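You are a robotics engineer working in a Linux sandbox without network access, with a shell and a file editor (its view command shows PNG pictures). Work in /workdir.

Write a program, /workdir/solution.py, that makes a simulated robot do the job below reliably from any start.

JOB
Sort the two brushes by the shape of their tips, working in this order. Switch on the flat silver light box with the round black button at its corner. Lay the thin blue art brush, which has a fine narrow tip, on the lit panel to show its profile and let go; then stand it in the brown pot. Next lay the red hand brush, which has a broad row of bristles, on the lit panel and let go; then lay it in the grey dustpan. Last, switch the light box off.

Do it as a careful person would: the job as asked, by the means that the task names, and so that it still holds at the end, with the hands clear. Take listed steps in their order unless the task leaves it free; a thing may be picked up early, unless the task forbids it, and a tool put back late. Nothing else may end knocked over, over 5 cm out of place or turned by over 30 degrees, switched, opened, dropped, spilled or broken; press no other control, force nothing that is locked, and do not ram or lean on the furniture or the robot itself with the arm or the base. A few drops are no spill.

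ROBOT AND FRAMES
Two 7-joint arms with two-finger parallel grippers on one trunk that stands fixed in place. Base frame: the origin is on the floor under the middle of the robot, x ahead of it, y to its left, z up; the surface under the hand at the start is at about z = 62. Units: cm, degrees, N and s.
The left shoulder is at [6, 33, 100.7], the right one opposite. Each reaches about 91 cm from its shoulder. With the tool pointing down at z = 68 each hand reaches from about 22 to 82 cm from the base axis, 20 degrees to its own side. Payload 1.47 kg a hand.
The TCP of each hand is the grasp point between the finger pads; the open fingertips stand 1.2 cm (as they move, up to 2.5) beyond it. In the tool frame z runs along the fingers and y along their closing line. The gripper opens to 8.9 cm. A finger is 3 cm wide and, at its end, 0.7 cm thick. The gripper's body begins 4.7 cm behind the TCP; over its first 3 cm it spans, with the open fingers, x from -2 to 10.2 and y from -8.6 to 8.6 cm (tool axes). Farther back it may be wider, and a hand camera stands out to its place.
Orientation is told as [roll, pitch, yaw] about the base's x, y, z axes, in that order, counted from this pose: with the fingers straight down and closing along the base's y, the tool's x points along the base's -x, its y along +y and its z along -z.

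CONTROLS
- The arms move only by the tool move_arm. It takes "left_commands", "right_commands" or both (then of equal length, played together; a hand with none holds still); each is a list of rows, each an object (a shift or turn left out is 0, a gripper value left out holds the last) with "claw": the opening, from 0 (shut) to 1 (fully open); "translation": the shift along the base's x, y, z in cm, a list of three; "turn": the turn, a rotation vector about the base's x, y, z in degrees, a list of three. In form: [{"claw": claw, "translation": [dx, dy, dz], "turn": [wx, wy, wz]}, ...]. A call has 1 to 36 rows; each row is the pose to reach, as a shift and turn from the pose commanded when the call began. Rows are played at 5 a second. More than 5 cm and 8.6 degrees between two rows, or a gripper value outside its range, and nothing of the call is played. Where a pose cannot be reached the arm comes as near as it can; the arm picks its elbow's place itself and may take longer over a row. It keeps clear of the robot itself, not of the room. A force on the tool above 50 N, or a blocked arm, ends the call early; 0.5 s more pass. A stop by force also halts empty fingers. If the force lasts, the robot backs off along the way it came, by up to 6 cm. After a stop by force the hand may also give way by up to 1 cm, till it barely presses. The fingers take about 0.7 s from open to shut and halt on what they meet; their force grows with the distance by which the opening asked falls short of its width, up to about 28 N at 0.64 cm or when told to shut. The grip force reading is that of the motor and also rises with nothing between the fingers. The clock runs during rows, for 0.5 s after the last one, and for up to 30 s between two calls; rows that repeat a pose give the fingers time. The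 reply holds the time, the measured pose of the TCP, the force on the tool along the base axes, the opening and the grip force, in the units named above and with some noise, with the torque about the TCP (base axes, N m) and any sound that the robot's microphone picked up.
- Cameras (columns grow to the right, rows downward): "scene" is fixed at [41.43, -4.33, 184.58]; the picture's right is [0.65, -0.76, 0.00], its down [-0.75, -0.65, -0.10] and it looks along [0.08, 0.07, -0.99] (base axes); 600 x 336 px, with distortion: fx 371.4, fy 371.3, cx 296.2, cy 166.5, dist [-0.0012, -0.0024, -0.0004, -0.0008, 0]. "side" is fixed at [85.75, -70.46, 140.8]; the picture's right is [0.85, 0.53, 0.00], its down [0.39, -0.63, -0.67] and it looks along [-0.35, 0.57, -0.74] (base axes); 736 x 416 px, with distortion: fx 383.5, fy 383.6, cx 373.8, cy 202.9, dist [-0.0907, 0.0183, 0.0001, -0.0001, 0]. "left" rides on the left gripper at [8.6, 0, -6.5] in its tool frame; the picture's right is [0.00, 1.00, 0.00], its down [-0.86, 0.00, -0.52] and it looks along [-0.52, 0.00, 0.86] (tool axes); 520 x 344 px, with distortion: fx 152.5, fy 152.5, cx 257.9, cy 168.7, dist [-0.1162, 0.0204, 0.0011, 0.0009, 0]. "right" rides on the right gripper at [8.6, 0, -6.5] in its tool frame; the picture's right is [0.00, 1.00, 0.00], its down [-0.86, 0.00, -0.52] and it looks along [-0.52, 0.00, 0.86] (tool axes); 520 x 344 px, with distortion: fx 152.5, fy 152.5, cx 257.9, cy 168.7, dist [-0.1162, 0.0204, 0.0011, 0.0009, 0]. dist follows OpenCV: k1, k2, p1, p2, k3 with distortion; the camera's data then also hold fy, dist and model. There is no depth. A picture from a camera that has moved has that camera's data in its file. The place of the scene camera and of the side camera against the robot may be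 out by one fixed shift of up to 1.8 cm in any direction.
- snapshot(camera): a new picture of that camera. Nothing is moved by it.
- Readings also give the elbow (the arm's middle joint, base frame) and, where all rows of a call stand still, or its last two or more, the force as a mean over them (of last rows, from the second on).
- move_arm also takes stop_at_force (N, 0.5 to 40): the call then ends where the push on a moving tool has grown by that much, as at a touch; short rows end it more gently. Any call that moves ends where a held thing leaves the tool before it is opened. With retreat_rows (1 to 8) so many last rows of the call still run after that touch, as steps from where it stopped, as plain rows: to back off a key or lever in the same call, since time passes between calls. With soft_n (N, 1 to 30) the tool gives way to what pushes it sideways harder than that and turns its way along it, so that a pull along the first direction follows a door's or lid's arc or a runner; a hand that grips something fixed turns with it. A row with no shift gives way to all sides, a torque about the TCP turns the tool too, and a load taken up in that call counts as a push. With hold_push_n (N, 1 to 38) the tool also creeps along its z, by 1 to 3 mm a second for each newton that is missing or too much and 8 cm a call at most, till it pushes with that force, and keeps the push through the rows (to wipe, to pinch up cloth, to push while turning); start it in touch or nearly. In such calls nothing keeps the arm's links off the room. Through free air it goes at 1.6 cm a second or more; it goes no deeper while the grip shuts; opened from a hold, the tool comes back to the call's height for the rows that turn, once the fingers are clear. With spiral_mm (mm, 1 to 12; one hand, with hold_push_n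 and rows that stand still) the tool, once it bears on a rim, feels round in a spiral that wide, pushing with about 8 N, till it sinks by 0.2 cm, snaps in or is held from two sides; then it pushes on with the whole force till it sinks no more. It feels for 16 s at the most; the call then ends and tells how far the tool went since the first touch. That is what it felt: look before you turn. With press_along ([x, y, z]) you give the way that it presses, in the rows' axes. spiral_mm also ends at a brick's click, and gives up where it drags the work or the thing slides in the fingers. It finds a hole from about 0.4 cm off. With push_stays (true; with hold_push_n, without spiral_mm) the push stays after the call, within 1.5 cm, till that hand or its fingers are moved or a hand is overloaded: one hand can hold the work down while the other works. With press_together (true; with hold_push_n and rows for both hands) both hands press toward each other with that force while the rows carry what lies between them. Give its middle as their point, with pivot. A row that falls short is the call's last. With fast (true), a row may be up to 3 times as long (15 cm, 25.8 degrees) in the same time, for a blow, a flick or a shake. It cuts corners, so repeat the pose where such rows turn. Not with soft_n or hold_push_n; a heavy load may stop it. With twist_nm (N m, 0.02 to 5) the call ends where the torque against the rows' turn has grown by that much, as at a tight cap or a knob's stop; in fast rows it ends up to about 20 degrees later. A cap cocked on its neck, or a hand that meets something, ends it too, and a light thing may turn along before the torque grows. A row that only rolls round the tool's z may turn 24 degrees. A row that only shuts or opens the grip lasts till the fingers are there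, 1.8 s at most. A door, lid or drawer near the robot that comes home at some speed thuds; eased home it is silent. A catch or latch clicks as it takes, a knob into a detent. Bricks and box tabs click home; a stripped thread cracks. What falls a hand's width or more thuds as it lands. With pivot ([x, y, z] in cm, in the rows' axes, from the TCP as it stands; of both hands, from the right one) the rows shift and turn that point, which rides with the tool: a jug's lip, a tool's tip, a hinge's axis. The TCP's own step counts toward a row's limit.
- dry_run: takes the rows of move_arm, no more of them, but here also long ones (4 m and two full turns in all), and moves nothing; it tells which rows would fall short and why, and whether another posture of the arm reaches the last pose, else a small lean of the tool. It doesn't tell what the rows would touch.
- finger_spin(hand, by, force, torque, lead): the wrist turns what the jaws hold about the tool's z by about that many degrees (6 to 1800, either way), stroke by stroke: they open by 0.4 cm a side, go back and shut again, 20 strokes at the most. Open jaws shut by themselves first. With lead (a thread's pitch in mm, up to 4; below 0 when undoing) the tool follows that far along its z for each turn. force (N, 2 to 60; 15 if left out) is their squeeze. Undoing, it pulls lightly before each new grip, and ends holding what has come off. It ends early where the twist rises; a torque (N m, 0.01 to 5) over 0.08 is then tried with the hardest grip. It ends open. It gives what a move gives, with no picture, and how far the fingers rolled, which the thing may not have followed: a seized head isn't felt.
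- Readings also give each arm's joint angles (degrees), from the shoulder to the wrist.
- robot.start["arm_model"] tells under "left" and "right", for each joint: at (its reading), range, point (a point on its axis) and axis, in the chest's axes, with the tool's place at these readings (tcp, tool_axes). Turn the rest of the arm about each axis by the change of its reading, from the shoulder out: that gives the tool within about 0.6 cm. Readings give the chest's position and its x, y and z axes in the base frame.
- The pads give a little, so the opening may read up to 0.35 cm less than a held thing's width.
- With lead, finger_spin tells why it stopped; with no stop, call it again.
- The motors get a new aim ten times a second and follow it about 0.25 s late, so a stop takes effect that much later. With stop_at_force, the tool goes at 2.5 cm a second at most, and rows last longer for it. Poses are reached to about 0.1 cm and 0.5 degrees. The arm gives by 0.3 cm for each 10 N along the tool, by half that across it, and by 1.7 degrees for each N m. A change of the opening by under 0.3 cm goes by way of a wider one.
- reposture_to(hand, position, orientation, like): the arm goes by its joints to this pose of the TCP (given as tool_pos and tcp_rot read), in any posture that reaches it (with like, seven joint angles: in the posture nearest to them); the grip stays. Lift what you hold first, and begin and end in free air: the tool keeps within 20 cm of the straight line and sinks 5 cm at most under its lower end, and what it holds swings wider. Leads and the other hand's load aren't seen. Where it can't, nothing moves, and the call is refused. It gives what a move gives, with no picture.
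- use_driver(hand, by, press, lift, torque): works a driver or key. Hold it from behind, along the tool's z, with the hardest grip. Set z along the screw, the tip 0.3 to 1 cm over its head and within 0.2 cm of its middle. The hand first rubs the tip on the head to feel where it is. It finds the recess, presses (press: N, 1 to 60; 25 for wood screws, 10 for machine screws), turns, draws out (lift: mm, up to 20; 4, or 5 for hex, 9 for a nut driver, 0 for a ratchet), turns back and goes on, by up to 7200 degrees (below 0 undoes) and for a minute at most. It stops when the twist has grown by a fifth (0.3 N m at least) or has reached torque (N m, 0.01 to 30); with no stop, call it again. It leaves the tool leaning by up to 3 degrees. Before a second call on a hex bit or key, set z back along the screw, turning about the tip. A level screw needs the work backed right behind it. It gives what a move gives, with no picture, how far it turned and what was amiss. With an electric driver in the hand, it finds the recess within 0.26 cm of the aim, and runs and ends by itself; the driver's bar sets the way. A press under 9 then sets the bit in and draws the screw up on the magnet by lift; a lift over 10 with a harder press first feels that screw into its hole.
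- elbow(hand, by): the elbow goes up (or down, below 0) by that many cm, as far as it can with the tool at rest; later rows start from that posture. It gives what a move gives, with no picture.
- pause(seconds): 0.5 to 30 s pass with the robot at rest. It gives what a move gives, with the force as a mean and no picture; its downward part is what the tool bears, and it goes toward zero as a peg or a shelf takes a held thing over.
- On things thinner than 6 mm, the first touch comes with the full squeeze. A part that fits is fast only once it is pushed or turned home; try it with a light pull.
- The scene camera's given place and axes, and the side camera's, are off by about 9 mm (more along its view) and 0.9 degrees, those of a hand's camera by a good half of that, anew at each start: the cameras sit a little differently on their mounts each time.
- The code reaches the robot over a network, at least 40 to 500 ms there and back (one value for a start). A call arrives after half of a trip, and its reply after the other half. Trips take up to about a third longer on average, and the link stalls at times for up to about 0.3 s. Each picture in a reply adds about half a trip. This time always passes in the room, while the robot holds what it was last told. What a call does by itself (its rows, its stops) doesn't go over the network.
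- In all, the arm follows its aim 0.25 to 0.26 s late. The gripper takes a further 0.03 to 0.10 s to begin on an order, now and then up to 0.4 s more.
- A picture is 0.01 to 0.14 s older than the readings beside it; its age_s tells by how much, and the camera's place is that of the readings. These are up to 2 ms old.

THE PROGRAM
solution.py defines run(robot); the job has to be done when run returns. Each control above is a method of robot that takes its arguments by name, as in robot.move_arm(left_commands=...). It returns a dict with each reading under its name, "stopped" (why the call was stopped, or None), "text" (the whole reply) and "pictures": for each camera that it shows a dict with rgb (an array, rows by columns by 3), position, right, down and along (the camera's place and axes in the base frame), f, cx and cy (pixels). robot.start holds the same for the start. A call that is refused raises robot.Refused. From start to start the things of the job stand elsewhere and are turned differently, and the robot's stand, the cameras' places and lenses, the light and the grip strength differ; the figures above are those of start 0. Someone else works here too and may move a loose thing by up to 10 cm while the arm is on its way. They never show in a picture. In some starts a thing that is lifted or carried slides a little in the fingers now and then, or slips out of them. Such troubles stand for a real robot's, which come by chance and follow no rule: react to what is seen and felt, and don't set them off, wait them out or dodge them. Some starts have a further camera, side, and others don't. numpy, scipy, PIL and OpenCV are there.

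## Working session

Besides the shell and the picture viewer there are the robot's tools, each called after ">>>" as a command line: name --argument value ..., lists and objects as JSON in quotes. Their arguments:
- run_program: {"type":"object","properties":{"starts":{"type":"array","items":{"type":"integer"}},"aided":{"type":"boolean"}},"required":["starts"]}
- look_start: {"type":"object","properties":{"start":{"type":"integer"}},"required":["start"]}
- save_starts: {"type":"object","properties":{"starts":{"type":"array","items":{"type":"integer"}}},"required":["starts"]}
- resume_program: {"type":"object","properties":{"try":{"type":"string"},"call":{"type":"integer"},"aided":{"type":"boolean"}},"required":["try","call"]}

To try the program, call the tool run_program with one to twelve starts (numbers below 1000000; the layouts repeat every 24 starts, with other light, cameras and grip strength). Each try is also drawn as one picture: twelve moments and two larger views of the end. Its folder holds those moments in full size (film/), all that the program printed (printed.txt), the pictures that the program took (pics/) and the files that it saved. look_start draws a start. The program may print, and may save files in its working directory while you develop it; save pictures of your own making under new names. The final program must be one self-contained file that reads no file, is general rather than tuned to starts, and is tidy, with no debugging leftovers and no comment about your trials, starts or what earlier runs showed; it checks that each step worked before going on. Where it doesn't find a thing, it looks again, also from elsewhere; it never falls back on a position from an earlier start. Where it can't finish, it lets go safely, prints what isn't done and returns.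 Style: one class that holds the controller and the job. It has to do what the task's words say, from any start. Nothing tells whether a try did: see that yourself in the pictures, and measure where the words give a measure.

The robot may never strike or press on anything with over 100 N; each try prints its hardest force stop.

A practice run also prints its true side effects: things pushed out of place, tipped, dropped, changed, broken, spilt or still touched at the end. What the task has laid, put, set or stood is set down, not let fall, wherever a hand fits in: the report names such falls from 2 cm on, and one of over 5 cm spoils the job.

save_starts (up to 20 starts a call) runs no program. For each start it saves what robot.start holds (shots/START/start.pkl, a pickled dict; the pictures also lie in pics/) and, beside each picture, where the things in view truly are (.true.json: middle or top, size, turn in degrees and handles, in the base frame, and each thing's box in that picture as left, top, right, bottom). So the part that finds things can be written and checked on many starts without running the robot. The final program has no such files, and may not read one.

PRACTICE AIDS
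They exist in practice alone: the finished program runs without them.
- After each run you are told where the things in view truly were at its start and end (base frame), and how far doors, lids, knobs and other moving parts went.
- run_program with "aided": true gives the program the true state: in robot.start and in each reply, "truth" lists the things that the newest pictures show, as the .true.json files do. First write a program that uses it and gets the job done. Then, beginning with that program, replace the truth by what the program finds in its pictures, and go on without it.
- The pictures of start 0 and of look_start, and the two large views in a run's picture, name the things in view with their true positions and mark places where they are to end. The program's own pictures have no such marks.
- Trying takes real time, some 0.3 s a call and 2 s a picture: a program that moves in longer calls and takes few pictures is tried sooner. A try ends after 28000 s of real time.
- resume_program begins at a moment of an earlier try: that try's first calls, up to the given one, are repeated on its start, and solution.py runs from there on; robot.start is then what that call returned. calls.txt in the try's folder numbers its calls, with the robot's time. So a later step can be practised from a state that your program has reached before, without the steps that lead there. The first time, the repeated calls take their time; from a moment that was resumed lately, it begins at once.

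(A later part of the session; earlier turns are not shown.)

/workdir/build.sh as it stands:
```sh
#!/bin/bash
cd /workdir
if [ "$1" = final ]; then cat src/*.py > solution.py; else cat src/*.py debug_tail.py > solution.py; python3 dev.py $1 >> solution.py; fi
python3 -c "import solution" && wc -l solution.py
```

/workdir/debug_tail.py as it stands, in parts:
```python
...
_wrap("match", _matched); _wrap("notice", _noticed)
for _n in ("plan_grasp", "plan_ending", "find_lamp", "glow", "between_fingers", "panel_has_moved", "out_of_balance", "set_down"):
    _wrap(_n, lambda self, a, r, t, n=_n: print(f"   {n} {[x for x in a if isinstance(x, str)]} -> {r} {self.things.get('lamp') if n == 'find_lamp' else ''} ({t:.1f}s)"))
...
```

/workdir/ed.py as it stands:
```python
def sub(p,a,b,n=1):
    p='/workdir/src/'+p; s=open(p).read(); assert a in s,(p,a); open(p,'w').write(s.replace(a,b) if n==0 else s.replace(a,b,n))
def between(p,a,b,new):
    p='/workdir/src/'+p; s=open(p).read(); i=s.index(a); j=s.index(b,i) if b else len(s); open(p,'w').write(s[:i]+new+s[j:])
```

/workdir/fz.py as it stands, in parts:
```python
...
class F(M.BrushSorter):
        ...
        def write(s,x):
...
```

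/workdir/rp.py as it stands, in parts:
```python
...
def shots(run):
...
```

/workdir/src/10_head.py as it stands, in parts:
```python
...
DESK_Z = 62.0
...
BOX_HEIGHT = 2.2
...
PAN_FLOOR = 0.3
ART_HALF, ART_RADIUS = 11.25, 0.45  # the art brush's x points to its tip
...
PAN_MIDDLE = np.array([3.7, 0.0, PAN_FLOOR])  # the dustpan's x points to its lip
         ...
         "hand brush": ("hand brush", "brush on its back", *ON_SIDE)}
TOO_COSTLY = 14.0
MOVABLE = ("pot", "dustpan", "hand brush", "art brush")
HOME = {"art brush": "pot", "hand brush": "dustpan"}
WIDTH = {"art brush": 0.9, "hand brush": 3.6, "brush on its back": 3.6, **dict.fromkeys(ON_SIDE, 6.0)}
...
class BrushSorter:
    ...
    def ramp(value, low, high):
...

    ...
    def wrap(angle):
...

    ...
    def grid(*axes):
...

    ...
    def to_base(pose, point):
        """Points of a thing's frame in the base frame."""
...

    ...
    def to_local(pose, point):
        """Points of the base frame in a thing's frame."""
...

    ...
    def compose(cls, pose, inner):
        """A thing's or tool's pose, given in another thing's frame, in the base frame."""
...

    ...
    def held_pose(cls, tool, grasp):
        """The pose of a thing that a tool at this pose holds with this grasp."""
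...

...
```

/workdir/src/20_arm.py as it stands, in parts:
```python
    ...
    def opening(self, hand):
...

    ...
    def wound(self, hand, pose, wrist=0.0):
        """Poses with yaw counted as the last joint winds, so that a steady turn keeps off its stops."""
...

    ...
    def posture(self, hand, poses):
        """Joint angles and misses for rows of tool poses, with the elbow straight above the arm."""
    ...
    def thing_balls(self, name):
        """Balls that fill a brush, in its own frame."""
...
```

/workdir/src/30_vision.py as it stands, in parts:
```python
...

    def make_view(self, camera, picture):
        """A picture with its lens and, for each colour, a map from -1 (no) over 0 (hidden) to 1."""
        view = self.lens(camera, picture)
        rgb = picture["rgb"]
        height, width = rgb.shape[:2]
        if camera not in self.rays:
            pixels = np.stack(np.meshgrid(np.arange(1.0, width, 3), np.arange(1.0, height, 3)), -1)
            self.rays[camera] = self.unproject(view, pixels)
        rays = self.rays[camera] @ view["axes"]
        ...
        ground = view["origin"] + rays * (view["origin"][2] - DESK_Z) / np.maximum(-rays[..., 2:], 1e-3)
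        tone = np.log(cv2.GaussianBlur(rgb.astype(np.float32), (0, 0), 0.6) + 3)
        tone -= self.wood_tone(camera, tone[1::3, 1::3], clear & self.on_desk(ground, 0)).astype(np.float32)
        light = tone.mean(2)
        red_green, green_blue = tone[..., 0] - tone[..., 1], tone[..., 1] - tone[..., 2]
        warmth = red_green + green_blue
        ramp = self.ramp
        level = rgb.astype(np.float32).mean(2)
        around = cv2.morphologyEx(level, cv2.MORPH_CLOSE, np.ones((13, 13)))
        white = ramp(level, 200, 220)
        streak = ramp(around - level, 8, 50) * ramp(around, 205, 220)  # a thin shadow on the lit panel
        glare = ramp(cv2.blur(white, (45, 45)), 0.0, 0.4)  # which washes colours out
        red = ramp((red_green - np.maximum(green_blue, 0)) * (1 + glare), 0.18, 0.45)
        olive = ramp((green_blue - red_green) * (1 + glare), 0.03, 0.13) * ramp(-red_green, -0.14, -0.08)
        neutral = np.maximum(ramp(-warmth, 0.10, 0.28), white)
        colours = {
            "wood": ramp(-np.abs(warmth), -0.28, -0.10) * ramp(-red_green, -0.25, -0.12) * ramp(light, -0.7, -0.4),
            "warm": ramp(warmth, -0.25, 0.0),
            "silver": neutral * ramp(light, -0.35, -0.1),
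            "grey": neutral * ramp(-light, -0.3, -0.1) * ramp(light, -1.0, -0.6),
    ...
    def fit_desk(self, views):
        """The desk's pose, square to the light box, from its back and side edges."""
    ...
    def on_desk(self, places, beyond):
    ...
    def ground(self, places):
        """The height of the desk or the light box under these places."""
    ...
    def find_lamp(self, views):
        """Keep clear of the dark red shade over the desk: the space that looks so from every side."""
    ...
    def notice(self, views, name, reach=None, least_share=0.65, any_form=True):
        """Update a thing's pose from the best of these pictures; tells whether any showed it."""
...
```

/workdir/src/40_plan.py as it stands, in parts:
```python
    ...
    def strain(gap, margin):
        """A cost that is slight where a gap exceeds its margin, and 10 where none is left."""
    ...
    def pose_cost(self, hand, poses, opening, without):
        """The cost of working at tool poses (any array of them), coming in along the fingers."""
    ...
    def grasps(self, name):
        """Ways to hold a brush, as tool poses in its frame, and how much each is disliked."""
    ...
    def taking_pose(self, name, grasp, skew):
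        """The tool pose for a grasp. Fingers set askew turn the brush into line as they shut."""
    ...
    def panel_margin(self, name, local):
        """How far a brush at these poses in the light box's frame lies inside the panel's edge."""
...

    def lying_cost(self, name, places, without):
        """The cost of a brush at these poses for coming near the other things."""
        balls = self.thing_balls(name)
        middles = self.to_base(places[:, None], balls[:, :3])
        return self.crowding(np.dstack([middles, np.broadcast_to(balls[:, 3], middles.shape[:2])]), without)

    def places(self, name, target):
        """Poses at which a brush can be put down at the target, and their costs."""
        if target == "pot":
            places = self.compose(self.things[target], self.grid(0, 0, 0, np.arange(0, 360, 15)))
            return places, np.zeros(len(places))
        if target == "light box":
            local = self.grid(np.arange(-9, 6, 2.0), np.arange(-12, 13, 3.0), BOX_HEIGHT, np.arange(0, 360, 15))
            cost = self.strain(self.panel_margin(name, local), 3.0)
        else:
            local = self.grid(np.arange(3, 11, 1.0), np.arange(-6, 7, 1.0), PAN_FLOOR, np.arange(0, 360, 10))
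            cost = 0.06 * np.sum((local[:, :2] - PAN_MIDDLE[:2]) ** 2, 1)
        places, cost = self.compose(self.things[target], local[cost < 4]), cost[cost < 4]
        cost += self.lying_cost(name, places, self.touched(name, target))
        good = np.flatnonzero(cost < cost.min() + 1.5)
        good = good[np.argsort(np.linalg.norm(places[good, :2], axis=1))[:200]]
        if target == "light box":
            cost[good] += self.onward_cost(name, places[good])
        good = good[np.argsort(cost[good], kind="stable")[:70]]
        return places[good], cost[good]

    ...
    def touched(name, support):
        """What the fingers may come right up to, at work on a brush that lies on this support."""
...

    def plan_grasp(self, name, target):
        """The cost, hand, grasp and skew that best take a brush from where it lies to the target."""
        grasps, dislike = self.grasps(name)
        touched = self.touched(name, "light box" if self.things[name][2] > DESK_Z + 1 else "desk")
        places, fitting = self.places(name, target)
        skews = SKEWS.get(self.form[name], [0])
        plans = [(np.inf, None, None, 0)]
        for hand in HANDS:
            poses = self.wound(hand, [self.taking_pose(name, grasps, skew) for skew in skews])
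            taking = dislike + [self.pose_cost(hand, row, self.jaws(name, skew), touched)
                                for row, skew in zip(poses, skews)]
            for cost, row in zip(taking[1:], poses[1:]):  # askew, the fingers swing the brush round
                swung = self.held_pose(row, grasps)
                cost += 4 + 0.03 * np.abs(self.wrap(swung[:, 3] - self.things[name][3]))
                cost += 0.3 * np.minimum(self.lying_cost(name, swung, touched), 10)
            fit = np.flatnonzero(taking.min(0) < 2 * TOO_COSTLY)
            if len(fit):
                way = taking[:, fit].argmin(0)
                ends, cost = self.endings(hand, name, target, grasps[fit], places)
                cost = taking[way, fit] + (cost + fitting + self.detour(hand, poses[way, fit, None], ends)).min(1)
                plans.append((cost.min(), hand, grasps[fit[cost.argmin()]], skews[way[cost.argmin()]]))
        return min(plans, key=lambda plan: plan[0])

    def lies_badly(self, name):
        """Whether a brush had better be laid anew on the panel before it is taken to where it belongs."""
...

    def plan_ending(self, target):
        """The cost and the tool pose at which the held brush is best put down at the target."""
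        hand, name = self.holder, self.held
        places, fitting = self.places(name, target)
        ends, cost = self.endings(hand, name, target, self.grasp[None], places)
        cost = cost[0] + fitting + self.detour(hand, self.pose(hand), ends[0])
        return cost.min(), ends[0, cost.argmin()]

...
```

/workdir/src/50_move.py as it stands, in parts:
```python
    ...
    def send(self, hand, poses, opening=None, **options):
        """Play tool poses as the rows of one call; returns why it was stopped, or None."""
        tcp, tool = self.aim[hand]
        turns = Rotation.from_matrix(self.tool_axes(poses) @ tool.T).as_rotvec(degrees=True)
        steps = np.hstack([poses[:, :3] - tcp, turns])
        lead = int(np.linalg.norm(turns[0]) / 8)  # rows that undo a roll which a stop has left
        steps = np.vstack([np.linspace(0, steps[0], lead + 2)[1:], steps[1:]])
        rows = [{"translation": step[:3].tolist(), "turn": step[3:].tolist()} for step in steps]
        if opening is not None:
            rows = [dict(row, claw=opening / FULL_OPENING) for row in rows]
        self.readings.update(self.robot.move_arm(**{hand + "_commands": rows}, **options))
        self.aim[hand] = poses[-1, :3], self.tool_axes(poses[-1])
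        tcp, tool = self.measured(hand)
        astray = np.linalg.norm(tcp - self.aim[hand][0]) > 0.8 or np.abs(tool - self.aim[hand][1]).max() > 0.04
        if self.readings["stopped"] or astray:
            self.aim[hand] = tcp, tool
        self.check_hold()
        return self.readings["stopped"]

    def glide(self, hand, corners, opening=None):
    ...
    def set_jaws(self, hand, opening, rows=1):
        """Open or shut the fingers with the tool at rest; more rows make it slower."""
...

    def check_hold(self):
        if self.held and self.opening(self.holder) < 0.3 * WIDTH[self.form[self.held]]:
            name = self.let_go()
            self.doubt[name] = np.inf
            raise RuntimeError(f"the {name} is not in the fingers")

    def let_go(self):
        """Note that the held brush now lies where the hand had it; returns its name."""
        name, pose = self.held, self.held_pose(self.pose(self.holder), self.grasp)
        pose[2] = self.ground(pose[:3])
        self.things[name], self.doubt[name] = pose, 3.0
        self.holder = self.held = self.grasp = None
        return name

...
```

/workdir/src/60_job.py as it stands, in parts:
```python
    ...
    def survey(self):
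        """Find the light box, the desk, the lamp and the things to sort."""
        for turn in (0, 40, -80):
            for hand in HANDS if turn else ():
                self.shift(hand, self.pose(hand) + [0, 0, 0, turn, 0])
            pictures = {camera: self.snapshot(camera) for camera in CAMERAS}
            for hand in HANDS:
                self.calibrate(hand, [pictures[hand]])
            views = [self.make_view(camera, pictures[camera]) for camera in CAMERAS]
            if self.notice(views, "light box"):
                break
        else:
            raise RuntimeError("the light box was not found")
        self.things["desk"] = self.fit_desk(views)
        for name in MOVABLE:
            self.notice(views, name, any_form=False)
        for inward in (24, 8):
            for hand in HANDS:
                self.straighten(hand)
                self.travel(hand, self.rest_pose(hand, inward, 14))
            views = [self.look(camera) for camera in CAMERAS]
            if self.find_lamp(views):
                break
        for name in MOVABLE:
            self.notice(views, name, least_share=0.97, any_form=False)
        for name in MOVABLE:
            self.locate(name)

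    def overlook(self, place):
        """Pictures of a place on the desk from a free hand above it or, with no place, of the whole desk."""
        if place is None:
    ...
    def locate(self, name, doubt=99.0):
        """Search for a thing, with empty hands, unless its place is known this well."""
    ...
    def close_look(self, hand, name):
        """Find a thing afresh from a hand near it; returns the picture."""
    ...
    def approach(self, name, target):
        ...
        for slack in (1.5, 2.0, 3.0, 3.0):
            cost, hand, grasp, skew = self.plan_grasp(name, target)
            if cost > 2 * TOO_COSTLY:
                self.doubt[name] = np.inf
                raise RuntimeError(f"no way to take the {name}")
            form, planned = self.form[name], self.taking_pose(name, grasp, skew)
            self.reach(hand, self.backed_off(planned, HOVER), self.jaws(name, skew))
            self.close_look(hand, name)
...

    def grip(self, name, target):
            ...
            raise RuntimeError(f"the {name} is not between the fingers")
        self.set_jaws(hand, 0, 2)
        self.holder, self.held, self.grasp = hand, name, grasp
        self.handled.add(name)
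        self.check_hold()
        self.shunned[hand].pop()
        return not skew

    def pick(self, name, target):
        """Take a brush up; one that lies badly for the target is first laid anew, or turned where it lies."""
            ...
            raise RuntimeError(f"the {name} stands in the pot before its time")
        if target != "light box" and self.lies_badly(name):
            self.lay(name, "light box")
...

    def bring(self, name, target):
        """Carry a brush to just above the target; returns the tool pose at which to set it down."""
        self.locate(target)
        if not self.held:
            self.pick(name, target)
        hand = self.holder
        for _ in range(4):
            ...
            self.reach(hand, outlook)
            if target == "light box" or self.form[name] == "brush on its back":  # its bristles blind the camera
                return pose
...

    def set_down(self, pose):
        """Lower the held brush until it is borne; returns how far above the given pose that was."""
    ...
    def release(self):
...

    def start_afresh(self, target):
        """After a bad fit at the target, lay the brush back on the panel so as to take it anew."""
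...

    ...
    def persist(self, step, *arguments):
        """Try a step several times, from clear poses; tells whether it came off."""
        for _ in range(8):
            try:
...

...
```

View /workdir/v/a.jpg

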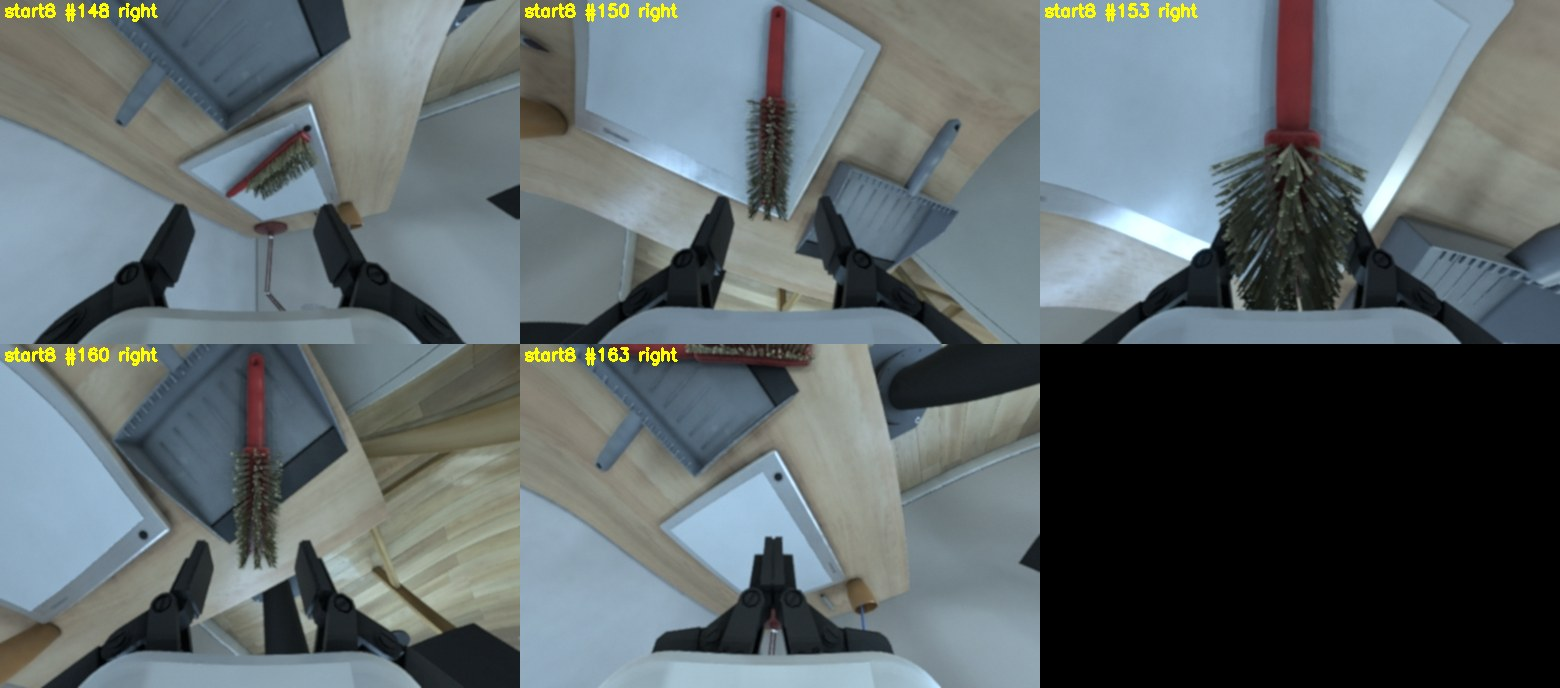

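```bash
cd /workdir; python3 - <<'E'
from ed import sub
sub('30_vision.py','''        around = cv2.morphologyEx(level, cv2.MORPH_CLOSE, np.ones((13, 13)))
        white = ramp(level, 200, 220)
        streak = ramp(around - level, 8, 50) * ramp(around, 205, 220)  # a thin shadow on the lit panel
''','''        bright = level / self.panel_level(level[1::3, 1::3][clear], ground[clear])
        around = cv2.morphologyEx(bright, cv2.MORPH_CLOSE, np.ones((13, 13)))
        white = ramp(bright, 0.82, 0.9)
        streak = ramp(around - bright, 0.03, 0.2) * ramp(around, 0.84, 0.9)  # a thin shadow on the lit panel
''')
sub('30_vision.py','''    def make_view(self, camera, picture):''','''    def panel_level(self, levels, places):
        """How bright the lit panel comes out in a picture with these levels at these places of the desk."""
        levels = levels[self.ground(places) > DESK_Z] if self.shining else []
        level = np.percentile(levels, 80) if len(levels) > 50 else 0
        return level if 165 < level < 245 else 245

    def make_view(self, camera, picture):''')
sub('40_plan.py','''            for cost, row in zip(taking[1:], poses[1:]):  # askew, the fingers swing the brush round
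                swung = self.held_pose(row, grasps)
                cost += 4 + 0.03 * np.abs(self.wrap(swung[:, 3] - self.things[name][3]))
                cost += 0.3 * np.minimum(self.lying_cost(name, swung, touched), 10)
''','''            for cost, row, skew in zip(taking, poses, skews):
                lying, lifted = (self.lying_cost(name, self.held_pose(row, grasps) + [0, 0, rise, 0], touched)
                                 for rise in (0, 6))
                cost += np.clip(lifted - lying, 0, 10)  # for being under a handle
                if skew:  # the fingers swing the brush round or, if tilted far, ride over it
                    cost += 4 + 0.03 * abs(skew) + 0.3 * np.minimum(lying, 10)
                    cost += 8 * (np.abs(grasps[:, 4]) + abs(skew) > 68)
''')
sub('40_plan.py','''        if target == "light box":
            local = self.grid(np.arange(-9, 6, 2.0), np.arange(-12, 13, 3.0), BOX_HEIGHT, np.arange(0, 360, 15))
            cost = self.strain(self.panel_margin(name, local), 3.0)
''','''        if target == "light box":
            local = self.grid(np.arange(-9, 6, 2.0), np.arange(-12, 13, 3.0), BOX_HEIGHT, np.arange(0, 360, 15))
            cost = self.strain(self.panel_margin(name, local), 3.0)
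        elif target == "desk":
            steps = self.grid(np.arange(-14, 15, 2.0), np.arange(-14, 15, 2.0), 0, np.arange(-30, 31, 15))
            moved = self.compose(self.things[name], steps) * [1, 1, 0, 1] + [0, 0, DESK_Z, 0]
            local = np.column_stack([self.to_local(self.things[target], moved[:, :3]),
                                     moved[:, 3] - self.things[target][3]])
            cost = self.strain(self.brush_gap(moved), 12) + np.abs(steps) @ [0.03, 0.03, 0, 0.01]
            cost += 9 * ~self.on_desk(self.to_base(moved[:, None], [[-4, 0, 0], [14, 0, 0]]), -5).all(1)
''')
sub('40_plan.py','''    def lying_cost(self, name, places, without):''','''    def brush_gap(self, places):
        """How far the hand brush at these poses is from the art brush, as seen from above."""
        balls = self.thing_balls("hand brush")
        local = self.to_local(self.things["art brush"], self.to_base(places[..., None, :], balls[:, :3]))
        return (np.hypot(np.maximum(np.abs(local[..., 0]) - ART_HALF, 0), local[..., 1]) - balls[:, 3]).min(-1)

    def lying_cost(self, name, places, without):''')
sub('60_job.py','''        self.things["desk"] = self.fit_desk(views)
''','''        self.things["desk"], self.doubt["desk"] = self.fit_desk(views), 0.0
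''')
sub('60_job.py','''            cost, hand, grasp, skew = self.plan_grasp(name, target)
            if cost > 2 * TOO_COSTLY:
''','''            cost, hand, grasp, skew = self.plan_grasp(name, target)
            if name == "art brush" and cost > HINDERED and self.brush_gap(self.things["hand brush"]) < 6:
                self.make_room()
                cost, hand, grasp, skew = self.plan_grasp(name, target)
            if cost > 2 * TOO_COSTLY:
''')
sub('60_job.py','''        self.set_jaws(hand, 0, 2)
        self.holder, self.held, self.grasp = hand, name, grasp
        self.handled.add(name)
        self.check_hold()
''','''        self.set_jaws(hand, 0, 2)
        self.holder, self.held, self.grasp = hand, name, grasp
        self.handled.add(name)
        if self.empty():
            self.release()
            self.doubt[name] = np.inf
            raise RuntimeError(f"the fingers have missed the {name}")
''')
sub('50_move.py','''    def check_hold(self):
        if self.held and self.opening(self.holder) < 0.3 * WIDTH[self.form[self.held]]:
            name = self.let_go()
            self.doubt[name] = np.inf
            raise RuntimeError(f"the {name} is not in the fingers")
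''','''    def empty(self):
        """Whether the fingers that should hold a brush have shut on nothing."""
        return self.opening(self.holder) < 0.3 * WIDTH[self.form[self.held]]
''')
sub('50_move.py','''        self.check_hold()
        return self.readings["stopped"]
''','''        if self.held and self.empty():
            name = self.let_go()
            self.doubt[name] = np.inf
            raise RuntimeError(f"the {name} has slipped from the fingers")
        return self.readings["stopped"]
''')
sub('60_job.py','''        self.locate(name)
        self.locate(target, 2.0)
''','''        self.locate(name)
        self.locate("hand brush")
        self.locate(target, 2.0)
''')
sub('60_job.py','''        if target != "light box" and self.lies_badly(name):''','''        if target == HOME[name] and self.lies_badly(name):''')
sub('60_job.py','''        self.locate(target)
        if not self.held:
            self.pick(name, target)
''','''        if self.held not in (None, name):
            self.make_room()
        self.locate(target)
        if not self.held:
            self.pick(name, target)
''')
sub('60_job.py','''            if target == "light box" or self.form[name] == "brush on its back":  # its bristles blind the camera''','''            if target != HOME[name] or self.form[name] == "brush on its back":  # its bristles blind the camera''')
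sub('60_job.py','''    def start_afresh(self, target):''','''    def make_room(self):
        """Lay the hand brush on the desk a little way off the art brush, so that the fingers can get at that."""
        pose = self.bring("hand brush", "desk")
        hand = self.holder
        self.set_down(pose)
        self.release()
        self.close_look(hand, "hand brush")

    def start_afresh(self, target):''')
sub('60_job.py','for _ in range(8):','for _ in range(10):')
sub('10_head.py','TOO_COSTLY = 14.0\n','HINDERED, TOO_COSTLY = 11.0, 14.0  # costs of a plan\n')
E
./build.sh; grep -n 'check_hold\|not in the fingers' *.py *.sh | grep -v '^solution'; cat fz.py | head -120
```

```text
1547 solution.py
debug_tail.py:83:            B.check_hold()
debug_tail.py:107:        B.check_hold(); raise RuntimeError("caught again")
fz.py:69:        B.check_hold()
sl.sh:1:for d in runs/$1_*; do echo "== ${d#runs/}"; awk '/^#/{n=$1} /^SLIP/{print n" "$0; want=1} /Setback|Not done|Trace/{if($0!~/not in the fingers/)print "  "n" "$0} want&&/brush: True/{print "   "n substr($0,1,130); want=0}' $d/printed.txt | uniq -f1; done
# kinematic fuzzing of the whole job: fz.py first last [level]
import sys,time,pickle,copy,io,contextlib,numpy as np
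from rp import M
from scipy.spatial.transform import Rotation
L=pickle.load(open('layouts.pkl','rb'))
import glob,os
if not os.path.exists('starts.pkl'):
    STARTS=[[] for _ in range(24)]; seen=set()
    for f in glob.glob('shots/*/start.pkl')+glob.glob('runs/*/record.pkl'):
        n=int(f.split('/')[1].split('start')[-1])
        if n in seen: continue
        st=pickle.load(open(f,'rb')); st=st.get('start',st); seen.add(n); STARTS[n%24].append({k:v for k,v in st.items() if k not in('pictures','truth')})
    pickle.dump(STARTS,open('starts.pkl','wb'))
STARTS=pickle.load(open('starts.pkl','rb'))
class Rob:
    class Refused(Exception): pass
    def __init__(s,st): s.start=st
    def elbow(s,hand,by):
        B=s.B; q=B.joints(hand); lo,hi=B.arms[hand]['range'].T; z0=None; B.count['elbow']+=1; B.calls+=1
        for _ in range(150):
            tcp,tool,pts,ax=B.chain(hand,q[None]); J=np.concatenate([np.cross(ax[0],tcp[0]-pts[0]),30*ax[0]],1).T
            n=np.linalg.svd(J)[2][-1]; z=pts[0,3,2]; z0=z if z0 is None else z0
            dz=(np.cross(ax[0,:3],pts[0,3]-pts[0,:3])[:,2]*n[:3]).sum()
            if abs(dz)<0.8 or z-z0>by: break
            new=q+np.sign(dz)*n*2
            if (new<lo+5).any() or (new>hi-5).any(): break
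            q=B.follow(hand,new,B.pose(hand)[None,None])[0][0,-1]; B.check(hand,q[None])
        B.readings[hand+'_joint angles']=q; return {}
    def reposture_to(s,hand,position,orientation,like):
        B=s.B; B.count['repo']+=1; B.calls+=1; pose=np.array([*position,orientation[2],-orientation[1]])
        q=B.follow(hand,np.array(like),np.repeat(pose[None,None],4,1))[0][0,-1]
        path=np.linspace(B.joints(hand),q,20); tcp=B.chain(hand,path)[0]; a,b=tcp[0],tcp[-1]
        t=np.clip((tcp-a)@(b-a)/max((b-a)@(b-a),1e-6),0,1); dev=np.linalg.norm(tcp-a-t[:,None]*(b-a),axis=1).max()
        pass
        B.check(hand,path); B.put(hand,q); return {}
class F(M.BrushSorter):
    def __init__(B,seed,level):
        things,st=L[seed%24]; S=STARTS[seed%24]; st=S[seed//24%len(S)]; things=dict(things); things['desk']=M.BrushSorter.compose(things['light box'],[1.2,-2.2,0,0]); B.wall=(99,); r=Rob(st); r.B=B; super().__init__(r); B.rng=np.random.default_rng(seed); B.level=level
        B.T=copy.deepcopy(things); B.TF={n:n for n in M.MOVABLE}; B.lit=False; B.inhand=None; B.log=[]; B.calls=0; B.maxsw=0
        import collections; B.count=collections.Counter(); B.moves=level; B.drops=level>1; B.readings['stopped']=None; B.bad=set()
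    def put(B,h,q):
        tcp,tool,_,_=B.chain(h,q[None]); e=Rotation.from_matrix(tool[0]@M.TOOL_DOWN).as_euler('xyz',degrees=True)
        B.readings.update({h+'_joint angles':q,h+'_tool_pos':tcp[0].tolist(),h+'_tcp_rot':e.tolist()}); B.aim[h]=B.measured(h)
        if tcp[0,2]<80: B.maxsw=max(B.maxsw,abs(q[2]))
    def check(B,h,q):
        lo,hi=B.arms[h]['range'].T
        import traceback; why='<'.join(f.name for f in traceback.extract_stack()[::-1][1:7] if f.name not in('send','glide','persist','run','reach','one'))
        over=np.maximum(lo-q,q-hi).max(0)
        if over.max()>1.5: B.bad.add(f'limit{1+over.argmax()} {h[0]} by {over.max():.0f} {why}@{B.calls}')
        if 'desk' not in B.things: return
        balls=B.arm_balls(h,q,B.hand_balls(B.opening(h)))
        g=(57.5-B.to_local(B.T['desk'],balls[...,:3])[...,1]-balls[...,3]).min(1)
        if g[0]>g.min() and g.min()<B.wall[0]: B.wall=(g.min(),why,q[g.argmin(),:3].round())
        for n in ('robot','lamp','pot','dustpan'):
            if n in B.things and (c:=B.crowding(balls,[m for m in B.things if m!=n])).max()>12:
                k=B.crowding(balls[c.argmax()][:,None],[m for m in B.things if m!=n]).argmax(); B.bad.add(f'hit {n} {h[0]} {c.max():.0f} ball{k} {balls[c.argmax(),k].round()} q{q[c.argmax()].round()} {why}@{B.calls}')
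        o=B.present_balls(M.HANDS[h=='left']); d=np.linalg.norm(balls[:,1:,None,:3]-o[1:,:3],axis=3)-balls[:,1:,None,3]-o[1:,3]
        if d.min()<0: B.bad.add(f'arms@{B.calls} {d.min():.1f} {h[0]} {why} {B.pose(h).round()} {B.pose(M.HANDS[h=="left"]).round()} balls {np.unravel_index(d.argmin(),d.shape)}')
    def send(B,h,poses,opening=None,**o):
        B.calls+=1; drop=B.inhand and B.holder==h and B.drops and not o and B.rng.random()<0.12
        whole=poses
        if drop: poses=poses[:1+B.rng.integers(len(poses))]
        q=B.follow(h,B.joints(h),np.repeat(poses,2,0)[None])[0][0]; B.check(h,q[1::2]); lo,hi=B.arms[h]['range'].T; B.put(h,np.clip(q[-1],lo,hi))
        if opening is not None: B.readings[h+'_width']=opening
        if drop:
            n=B.inhand; form=B.TF[n] if n=='art brush' else B.rng.choice(M.FORMS[n]); p=B.pose(h)
            if B.jolt(n,np.array([p[0],p[1],62,p[3]]),0,6,180,form): B.inhand=None; B.drops=B.rng.random()<0.3; B.readings[h+'_width']=0; B.log.append(f'DROP {B.T[n].round()} {form}')
            elif len(whole)>len(poses): return B.send(h,whole[len(poses):],opening)
        B.check_hold()
        if o and B.moves and B.rng.random()<0.2 and not B.inhand:
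            n=min(('art brush','hand brush'),key=lambda n:np.linalg.norm(B.T[n][:2]-poses[-1,:2]))
            if np.linalg.norm(B.T[n][:2]-poses[-1,:2])<9 and B.jolt(n,B.T[n],5,10,35,B.TF[n]): B.moves-=1; B.log.append(f'MOVE {n[:3]} {B.T[n].round()}')
        if not o and B.moves and B.inhand and B.rng.random()<0.05:
            n=M.HOME[B.inhand]
            if np.linalg.norm(B.T[n][:2]-poses[-1,:2])>18 and B.jolt(n,B.T[n],5,10,35,n): B.moves-=1; B.log.append(f'MOVE {n[:3]} {B.T[n].round()}')
        if o and np.linalg.norm(poses[-1,:2]-B.to_base(B.T['light box'],M.BUTTON)[:2])<1.2 and B.opening(h)<0.2: B.lit=not B.lit
        return 'touch' if o else None
    def jolt(B,name,base,r0,r1,turn,form):
        rng=B.rng; keep=B.things,B.form,B.held; B.things,B.form,B.held={**B.T,'robot':np.zeros(4)},{**B.TF,name:form},None
        try:
            for _ in range(60):
                p=base+[*(rng.uniform(r0,r1)*B.heading(rng.uniform(0,360)))[:2],0,rng.uniform(-turn,turn)]; p[2]=B.ground(p[:3])
                if name in ('pot','dustpan'):
                    pts=B.to_base(p,np.array([[0,0,0]] if name=='pot' else [[-17,0,0],[17,12,0],[17,-12,0],[-4,12,0],[-4,-12,0],[6,12,0]])); balls=np.column_stack([pts+[0,0,1],np.full(len(pts),4 if name=='pot' else 0.5)])
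                    if p[2]>63: continue
                else: balls=B.thing_balls(name); balls[:,:3]=B.to_base(p,balls[:,:3])
                on=p[2]>63
                if not B.on_desk(balls[:,:3],0).all() or on and (B.ground(balls[:,:3])<63).mean()>0.3: continue
                if B.crowding(balls[None],(name,'light box') if on else (name,))[0]<4: B.T[name]=p; B.TF[name]=form; return True
        finally: B.things,B.form,B.held=keep
    def creep(B,h,goal,force):
        goal=np.array(goal,float); goal[2]+=0.6*bool(B.held); return super().creep(h,goal,force)
    def set_jaws(B,h,opening,rows=1):
        B.calls+=1
        if opening==0:
            p=B.pose(h); tip=B.backed_off(p,-2.5)
            for n in ('art brush','hand brush'):
                l=B.to_local(B.T[n],tip[:3])
                if abs(l[1])<3 and abs(l[0])<10 and B.TF[n]!='standing brush':
                    B.inhand=n; opening=M.WIDTH[B.TF[n]]
        elif B.inhand:
            n=B.inhand; B.inhand=None; B.T[n]=B.things[n].copy()
            if n=='art brush' and np.linalg.norm(B.pose(h)[:2]-B.T['pot'][:2])<5: B.T[n]=B.T['pot'].copy(); B.TF[n]='standing brush'
            elif B.T[n][2]>63 and B.lit: B.count['shown '+n]+=1
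        B.readings[h+'_width']=opening
    def snapshot(B,c): B.calls+=1; return c
    def calibrate(B,*a): pass
    def make_view(B,c,p): return {'camera':c,'origin':np.array([41,-4,184.]) if c=='scene' else B.measured(c)[0]+B.measured(c)[1]@[8.6,0,-6.5]}
    def fit_desk(B,v): return B.T['desk']+[B.rng.normal(),B.rng.normal()*1.3-0.5,0,B.rng.normal()*0.6]
    def find_lamp(B,v): B.things['lamp']=B.T['lamp']; B.solids['lamp']=(5.0,[(0,0,1,0,0,9,8)]); return True
    def spot(B,v,name,form,reach,least):
        T=B.T[name]
        if form!=B.TF.get(name,name) or reach and np.linalg.norm(T[:2]-B.things[name][:2])>reach or name==B.inhand: return None
        if v['camera']!='scene' and np.linalg.norm(T[:2]-v['origin'][:2])>45: return None
        return T+B.rng.normal(size=4)*[.25,.25,0,.8],0.9,1.0
    def match(B,v,form,middle,r,least=0.5): return np.append(B.to_base(B.T['light box'],M.BUTTON),0),1,1
    def panel_has_moved(B,v): return False
    def glow(B,v): return 0.8+0.9*B.lit
    def between_fingers(B,h,n): B.calls+=1; return B.near(B.T[n],B.things[n],2.5,10)
    def out_of_balance(B,h): return False
```

```bash
cd /workdir; python3 - <<'E'
from ed import sub
sub('50_move.py','''        if self.held and self.empty():
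            name = self.let_go()
            self.doubt[name] = np.inf
            raise RuntimeError(f"the {name} has slipped from the fingers")
        return self.readings["stopped"]
''','''        self.check_hold()
        return self.readings["stopped"]
''')
sub('50_move.py','''    def let_go(self):''','''    def check_hold(self):
        if self.held and self.empty():
            name = self.let_go()
            self.doubt[name] = np.inf
            raise RuntimeError(f"the {name} is not in the fingers")

    def let_go(self):''')
s=open('src/40_plan.py').read()
a=s.index('        if target == "light box":\n            local = self.grid(np.arange(-9'); b=s.index('        cost += self.lying_cost(name, places, self.touched(name, target))')
s=s[:a]+'''        frame = self.things[target]
        if target == "light box":
            local = self.grid(np.arange(-9, 6, 2.0), np.arange(-12, 13, 3.0), BOX_HEIGHT, np.arange(0, 360, 15))
            cost = self.strain(self.panel_margin(name, local), 3.0)
        elif target == "dustpan":
            local = self.grid(np.arange(3, 11, 1.0), np.arange(-6, 7, 1.0), PAN_FLOOR, np.arange(0, 360, 10))
            cost = 0.06 * np.sum((local[:, :2] - PAN_MIDDLE[:2]) ** 2, 1)
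        else:  # on the desk near where it was, off the art brush and with its head well inside the edge
            frame = np.array([*self.things[name][:2], DESK_Z, self.things[name][3]])
            local = self.grid(np.arange(-14, 15, 2.0), np.arange(-14, 15, 2.0), 0, np.arange(-30, 31, 15))
            places = self.compose(frame, local)
            inside = self.on_desk(self.to_base(places[:, None], [[-4, 0, 0], [14, 0, 0]]), -5).all(1)
            cost = self.strain(self.brush_gap(places), 12) + np.abs(local) @ [0.03, 0.03, 0, 0.01] + 9 * ~inside
        places, cost = self.compose(frame, local[cost < 4]), cost[cost < 4]
'''+s[b:]
open('src/40_plan.py','w').write(s)
E
./build.sh
cat > t31.py <<'E'
# nominal art-brush plans per layout, with the gap to the hand brush
import sys; from fz import *
def setup(seed):
    B=F(seed,0); B.things.update({k:v.copy() for k,v in B.T.items()}); B.find_lamp(0); B.form={n:n for n in M.MOVABLE}; B.doubt={n:0.5 for n in B.things}
    return B
if __name__=='__main__':
  for seed in range(24):
    B=setup(seed); c,h,g,s=B.plan_grasp('art brush','light box'); gap=B.brush_gap(B.things['hand brush'])
    t=''
    if gap<6:
        c2,h2,g2,s2=B.plan_grasp('hand brush','desk'); pl,k=B.places('hand brush','desk'); t=f'room {c2:.1f} {h2} {g2} to {pl[0]-B.things["hand brush"]} gap {B.brush_gap(pl[0]):.1f}'
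    print(seed,f'{c:.1f}',h,g,s,f'gap {gap:.1f}',t)
E
python3 t31.py
```

```text
1550 solution.py
0 3.1 left [ -1.   -0.    2.6 180.    0. ] 0 gap 2.4 room 1.7 left [  3.    0.    6.2 180.    0. ] to [  0.2 -12.   -0.   30. ] gap 14.3
1 3.1 left [  1.3  -0.    2.9 180.   20. ] 0 gap 7.7 
2 5.6 left [  6.4   0.    2.9   0.  -22. ] 0 gap 3.4 room 1.2 right [3.  0.  6.2 0.  0. ] to [ -0.1 -14.   -0.    0. ] gap 16.0
3 5.1 left [-7.  -0.   2.8  0.  11. ] 0 gap 4.0 room 1.7 left [  3.    0.    6.2 180.    0. ] to [  4. -10.  -0. -15.] gap 11.5
4 4.1 left [  1.3  -0.    2.9 180.   20. ] 0 gap 5.4 room 1.5 right [3.  0.  6.2 0.  0. ] to [-0. -4. -0. 30.] gap 14.0
5 1.8 left [ -0.5  -0.    2.8 180.   11. ] 0 gap 6.4 
6 5.5 left [  1.   -0.    2.8 180.   11. ] 0 gap 9.0 
7 3.2 left [  1.   -0.    2.8 180.   11. ] 0 gap 8.8 
8 3.6 left [  1.3  -0.    2.9 180.   20. ] 0 gap 6.9 
9 6.0 left [  1.    0.    2.8   0.  -11. ] 0 gap 6.6 
10 2.2 left [ -1.   -0.    2.6 180.    0. ] 0 gap 4.5 room 1.3 left [  3.    0.    6.2 180.    0. ] to [  4. -10.  -0.   0.] gap 14.3
11 4.7 left [  6.   -0.    2.8 180.   11. ] 0 gap 3.6 room 2.2 right [3.  0.  6.2 0.  0. ] to [  0.1 -14.    0.   30. ] gap 11.0
12 4.5 right [ -6.    0.    2.8   0.  -11. ] 0 gap 3.1 room 1.8 right [3.  0.  6.2 0.  0. ] to [  6.1 -14.   -0.  -30. ] gap 16.1
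13 2.3 right [  1.    0.    2.8   0.  -11. ] 0 gap 8.1 
14 2.0 right [  1.    0.    2.8   0.  -11. ] 0 gap 20.6 
15 4.0 right [-1.5 -0.   2.8  0.  11. ] 0 gap 6.2 
16 2.3 right [  1.    0.    2.8   0.  -11. ] 0 gap 9.3 
17 2.9 right [2.  0.  2.6 0.  0. ] 0 gap 7.0 
18 3.9 left [  6.3  -0.    2.9 180.   20. ] 0 gap 4.4 room 1.5 right [3.  0.  6.2 0.  0. ] to [  6.  -6.   0. -15.] gap 12.6
19 6.8 right [-6.5 -0.   2.6  0.   0. ] 0 gap 4.9 room 1.6 right [3.  0.  6.2 0.  0. ] to [6.  0.1 0.  0. ] gap 10.9
20 4.5 right [ -0.2  -0.    2.9 180.   20. ] 0 gap 6.3 
21 3.8 right [ -0.5   0.    2.8   0.  -11. ] 0 gap 6.6 
22 3.2 left [  1.4   0.    2.9   0.  -22. ] 0 gap 11.1 
23 4.2 left [  1.    0.    2.8   0.  -11. ] 0 gap 1.6 room 1.6 left [  3.    0.    6.2 180.    0. ] to [  4.1 -14.    0.  -15. ] gap 14.6
```

```bash
cd /workdir; cat > t32.py <<'E'
from rp import *
for e in shots(sys.argv[1]):
    if e['call'] in map(int,sys.argv[2].split(',')):
        B,v,p=e['make'](); B.shining=True; B.doubt['desk']=0; v=B.make_view(e['camera'],p)
        ok=B.notice([v],'art brush',13,0.45)
        print(e['call'],ok,{k:B.things[k] for k in ('art brush','hand brush','light box')},B.form['hand brush'],'gap',B.brush_gap(B.things['hand brush']).round(1))
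        print('   ',B.plan_grasp('art brush','light box'))
        if B.brush_gap(B.things['hand brush'])<6:
            pl,k=B.places('hand brush','desk'); print('    room',B.plan_grasp('hand brush','desk'),pl[0],B.brush_gap(pl[0]).round(1))
E
python3 t32.py 038_start147 20,37,65,87; grep -v '^$' runs/038_start147/printed.txt | cut -c1-150 | grep 'brush:' | head -8
```

```text
20 True {'art brush': array([ 40.5,  13.3,  62. , 264.5]), 'hand brush': array([ 46. ,   2.7,  62. , 270.3]), 'light box': array([71.9,  9.8, 62. ,  0. ])} hand brush gap 4.0
    (np.float64(10.099173498093275), 'left', array([-7. , -0. ,  2.8,  0. , 11. ]), 0)
    room (np.float64(1.7183638657201945), 'left', array([  3. ,   0. ,   6.2, 180. ,   0. ]), 0) [ 52.1  -5.2  62.  255.3] 12.9
37 True {'art brush': array([ 42.2,   4.7,  62. , 268.4]), 'hand brush': array([ 46. ,   2.8,  62. , 270.5]), 'light box': array([71.7,  9.9, 62. ,  0.4])} hand brush gap 2.0
    (np.float64(33.56496494032089), 'right', array([ -1.3,   0. ,   2.7, 180. , -48. ]), 45)
    room (np.float64(2.2990819973901515), 'left', array([  3. ,   0. ,   6.2, 180. ,   0. ]), 0) [ 52.    2.9  62.  270.5] 8.0
65 True {'art brush': array([ 40. ,   4.7,  62. , 264.2]), 'hand brush': array([ 45.9,   3. ,  62. , 270.3]), 'light box': array([71.7,  9.9, 62. ,  0.4])} hand brush gap 3.5
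    (np.float64(12.299152389432203), 'left', array([  6.3,  -0. ,   2.9, 180. ,  20. ]), -45)
    room (np.float64(1.832458847209521), 'left', array([  3. ,   0. ,   6.2, 180. ,   0. ]), 0) [ 51.9   3.   62.  270.3] 9.5
87 True {'art brush': array([ 72.8,   3.8,  64.2, 133.1]), 'hand brush': array([ 45.9,   3. ,  62. , 270.3]), 'light box': array([71.7,  9.9, 62. ,  0.4])} hand brush gap 18.0
    (np.float64(2.549479884699557), 'left', array([  1.4,   0. ,   2.9,   0. , -22. ]), 0)
   hand brush: True [ 45.9   2.6  62.  270.3]  d2.0 sc [(1.0, 1.0), (0.98, 1.0), (0.99, 1.0)] 
   art brush: True [ 40.3  13.3  62.  265. ]  d1.8 sc [(0.66, 1.0), (0.53, 1.0), (0.39, 1.0)] 
   hand brush: True [ 45.8   3.   62.  270.2]  d2.1 sc [(1.0, 1.0), (0.99, 1.0), (1.0, 1.0)] 
   art brush: True [ 40.3  13.3  62.  265.2]  d2.0 sc [(0.64, 1.0), (0.63, 1.0), (0.64, 1.0)] 
   hand brush: True [ 46.    2.7  62.  270.3]  d1.0 sc [(0.99, 1.0)] 
   art brush: True [ 40.5  13.3  62.  264.5]  d1.3 sc [(0.66, 1.0)] 
   hand brush: True [ 46.    2.8  62.  270.5]  d0.7 sc [(0.98, 1.0)] 
   art brush: True [ 40.6  13.4  62.  264.8]  d0.6 sc [(0.9, 1.0), 0] 
```

```bash
cd /workdir; cat > t33.py <<'E'
from rp import *
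import t31
e=[e for e in shots('038_start147') if e['call']==20][0]
B,v,p=e['make'](); B.shining=True; B.doubt['desk']=0
C=t31.setup(3)
for X in (B,C):
    print({k:v for k,v in X.things.items()})
    pl,k=X.places('art brush','light box'); print(' places',k.min())
    g=np.array([[-7. , -0. ,  2.8,  0. , 11. ]]); pose=X.wound('left',X.taking_pose('art brush',g,0))
    print(' take',X.pose_cost('left',pose,3.1,('art brush',)),X.pose_cost('left',pose,3.1,('art brush','hand brush')),X.posture('left',pose)[0])
    print(' plan',X.plan_grasp('art brush','light box'))
E
python3 t33.py
```

```text
{'robot': array([0., 0., 0., 0.]), 'light box': array([71.9,  9.8, 62. ,  0. ]), 'desk': array([73.3,  7.3, 62. ,  0. ]), 'pot': array([53.4, 47.1, 62. ,  0. ]), 'dustpan': array([ 62.2, -28.3,  62. ,   0.7]), 'hand brush': array([ 46. ,   2.7,  62. , 270.3]), 'art brush': array([ 40.5,  13.3,  62. , 264.5]), 'lamp': array([69.6, 34.6, 98.2,  0. ])}
 places 1.2769832280868738
 take [0.6] [0.1] [[ 23.4  31.8   0.  139.9  65.1  11.6  43.6]]
 plan (np.float64(10.099173498093275), 'left', array([-7. , -0. ,  2.8,  0. , 11. ]), 0)
{'robot': array([0., 0., 0., 0.]), 'light box': array([71.6,  9.6, 62. ,  0. ]), 'desk': array([72.8,  7.4, 62. ,  0. ]), 'pot': array([53.4, 46.8, 62. ,  0. ]), 'dustpan': array([ 61.2, -27.7,  62. ,   0.7]), 'hand brush': array([ 46.1,   2.8,  62. , 269.9]), 'art brush': array([ 40.6,  13.4,  62. , 264. ]), 'lamp': array([73.3, 37.6, 97.4,  0. ])}
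 places 0.924338443590724
 take [0.6] [0.1] [[ 22.9  31.8   0.  139.7  63.9  11.7  43.8]]
 plan (np.float64(5.095141988130472), 'left', array([-7. , -0. ,  2.8,  0. , 11. ]), 0)
```

```bash
cd /workdir; python3 - <<'E'
from ed import sub
sub('10_head.py','HINDERED, TOO_COSTLY = 11.0, 14.0  # costs of a plan\n','TOO_COSTLY = 14.0\n')
sub('40_plan.py','''    def plan_grasp(self, name, target):
''','''    def plan_grasp(self, name, target, without=()):
''')
sub('40_plan.py','''        touched = self.touched(name, "light box" if self.things[name][2] > DESK_Z + 1 else "desk")
''','''        touched = self.touched(name, "light box" if self.things[name][2] > DESK_Z + 1 else "desk") + without
''')
sub('40_plan.py','''    def plan_ending(self, target):''','''    def hindered(self, target, cost):
        """Whether the hand brush lying beside it is what makes the art brush this costly to take."""
        if cost < TOO_COSTLY / 2 or self.brush_gap(self.things["hand brush"]) > 6:
            return False
        return cost > self.plan_grasp("art brush", target, ("hand brush",))[0] + 4

    def plan_ending(self, target):''')
sub('60_job.py','''cost > HINDERED and self.brush_gap(self.things["hand brush"]) < 6:''','''self.hindered(target, cost):''')
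s=open('debug_tail.py').read()
s=s.replace('"out_of_balance", "set_down")','"out_of_balance", "set_down", "hindered")')
open('debug_tail.py','w').write(s)
E
./build.sh; sed -n 62,125p debug_tail.py; sed -n 120,150p fz.py
```

```text
1556 solution.py
    def plan_grasp(name, target):
        want = cfg.get(("force", name, target)) if name not in B.handled or target != "light box" and not cfg.get(("once", name)) else None
        if not want: return plan(name, target)
        SKEWS[name] = want[1]
        def g(n):
            G, d = grasps(n); return G, d + 6 * (G[:, 4] != want[0])
        B.grasps = g
        try: r = plan(name, target)
        finally: B.grasps = grasps; SKEWS.update(skews)
        return (0, *r[1:])
    def reach2(hand, goal, opening=None):
        f = _sys._getframe(1)
        key = ("drop", B.held, f.f_locals.get("target")) if f.f_code.co_name == "bring" else None
        if key in cfg:
            share, roll = cfg.pop(key); B.rest(HANDS[hand == "left"])
            corners = np.vstack([B.pose(hand), B.route(hand, goal)]); k = int(share * 4)
            B.glide(hand, np.vstack([corners[1:k + 1], corners[k] + (share * 4 - k) * (corners[k + 1] - corners[k])]))
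            t = B.heading(B.pose(hand)[3]) * roll; n = int(abs(roll) // 8) + 1
            B.robot.move_arm(**{hand + "_commands": [{"turn": (t * (i + 1) / n).tolist()} for i in range(n)]})
            B.robot.move_arm(**{hand + "_commands": [{"claw": 0.9}] * 3})
            B.readings.update(B.robot.move_arm(**{hand + "_commands": [{"turn": (-t * (i + 1) / n).tolist(), "claw": 0} for i in range(n)] + [{"turn": (-t).tolist()}] * 5}))
            B.check_hold()
        reach(hand, goal, opening)
    B.plan_grasp, B.reach = plan_grasp, reach2
    if any(k[0] == "force" for k in cfg): B.lies_badly = lambda name: False
def _slips(B, name, target, count, low, high):
    rng = np.random.default_rng(); S = dict(left=count, rows=None)
    send, pick = B.send, B.pick
    def pick2(n, t):
        S["rows"] = None; pick(n, t)
        if (n, t) == (name, target) and S["left"]: S["rows"] = int(rng.integers(low, high))
    def send2(hand, poses, opening=None, **o):
        if S["rows"] is None or B.held != name or hand != B.holder: return send(hand, poses, opening, **o)
        k = S["rows"]
        if k >= len(poses) and not o:
            S["rows"] -= len(poses); return send(hand, poses, opening, **o)
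        if o: S["rows"] = None; return send(hand, poses, opening, **o)
        S["rows"] = None; S["left"] -= 1
        P = np.vstack([poses, poses[-1:], poses[-1:]])[:k + 3]; tcp, tool = B.aim[hand]
        turns = Rotation.from_matrix(B.tool_axes(P) @ tool.T).as_rotvec(degrees=True)
        rows = [{"translation": (p[:3] - tcp).tolist(), "turn": t.tolist()} for p, t in zip(P, turns)]
        for r in rows[k:]: r["claw"] = (WIDTH[B.form[name]] + 1.2) / FULL_OPENING
        B.readings.update(B.robot.move_arm(**{hand + "_commands": rows + rows[-1:] * 2}))
        B.aim[hand] = P[-1, :3], B.tool_axes(P[-1]); B.set_jaws(hand, 0)
        print("SLIP at", P[k], "edge", (DESK_HALF + B.to_local(B.things["desk"], P[k, :3])[:2])[0].round(1), "pot", B.things["pot"][:2], "w", B.opening(hand))
        B.check_hold(); raise RuntimeError("caught again")
    B.send, B.pick = send2, pick2
def run(robot):
    B = BrushSorter(_Spy(robot))
    for a in SLIPS: _slips(B, *a)
    for key, cfg in DEV:
        if np.abs(np.array(robot.start["left_tool_pos"] + robot.start["right_tool_pos"]) - key).max() < 0.5: _hooks(B, cfg)
    try: B.run()
    except Exception: _tb.print_exc()
    _pickle.dump(dict(log=_LOG, start={k: v for k, v in robot.start.items() if k != "pictures"}), open("record.pkl", "wb"))
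    print("\n".join(["."] * 3 + [" " * 2600]))
    def out_of_balance(B,h): return False
def one(seed,level,verbose=False):
    B=F(seed,level); t=time.time()
    class W:
        def write(s,x):
            if x.strip() and x!='Setback:': B.log.append(f'#{B.calls} '+x.strip().replace('the ','').replace(' is not between fingers',' gone').replace(' is not in fingers',' lost'))
    with contextlib.redirect_stdout(W()): B.run()
    ok=B.TF['art brush']=='standing brush' and np.linalg.norm(B.T['hand brush'][:2]-B.T['dustpan'][:2])<13 and not B.lit and B.count['shown art brush'] and B.count['shown hand brush'] and not B.inhand
    import itertools
    log=[k+(f' x{n}' if (n:=len(list(g)))>1 else '') for k,g in itertools.groupby(B.log)]
    print(seed,'ok' if ok else 'FAIL',f'wall {B.wall[0]:.1f} {B.wall[1:] if B.wall[0]<4 else ""} calls {B.calls} sw {B.maxsw:.0f} el {B.count["elbow"]} re {B.count["repo"]}/{B.count["refused"]}',sorted(B.bad) or '','; '.join(log[:-1] if ok else log),f'{time.time()-t:.0f}s',flush=True)
    return B
if __name__=='__main__':
    for seed in range(int(sys.argv[1]),int(sys.argv[2])):
        if not os.environ.get('TIGHT') or seed%24 in (2,6,12,14,16,17,18,20): one(seed,int(sys.argv[3]))
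```

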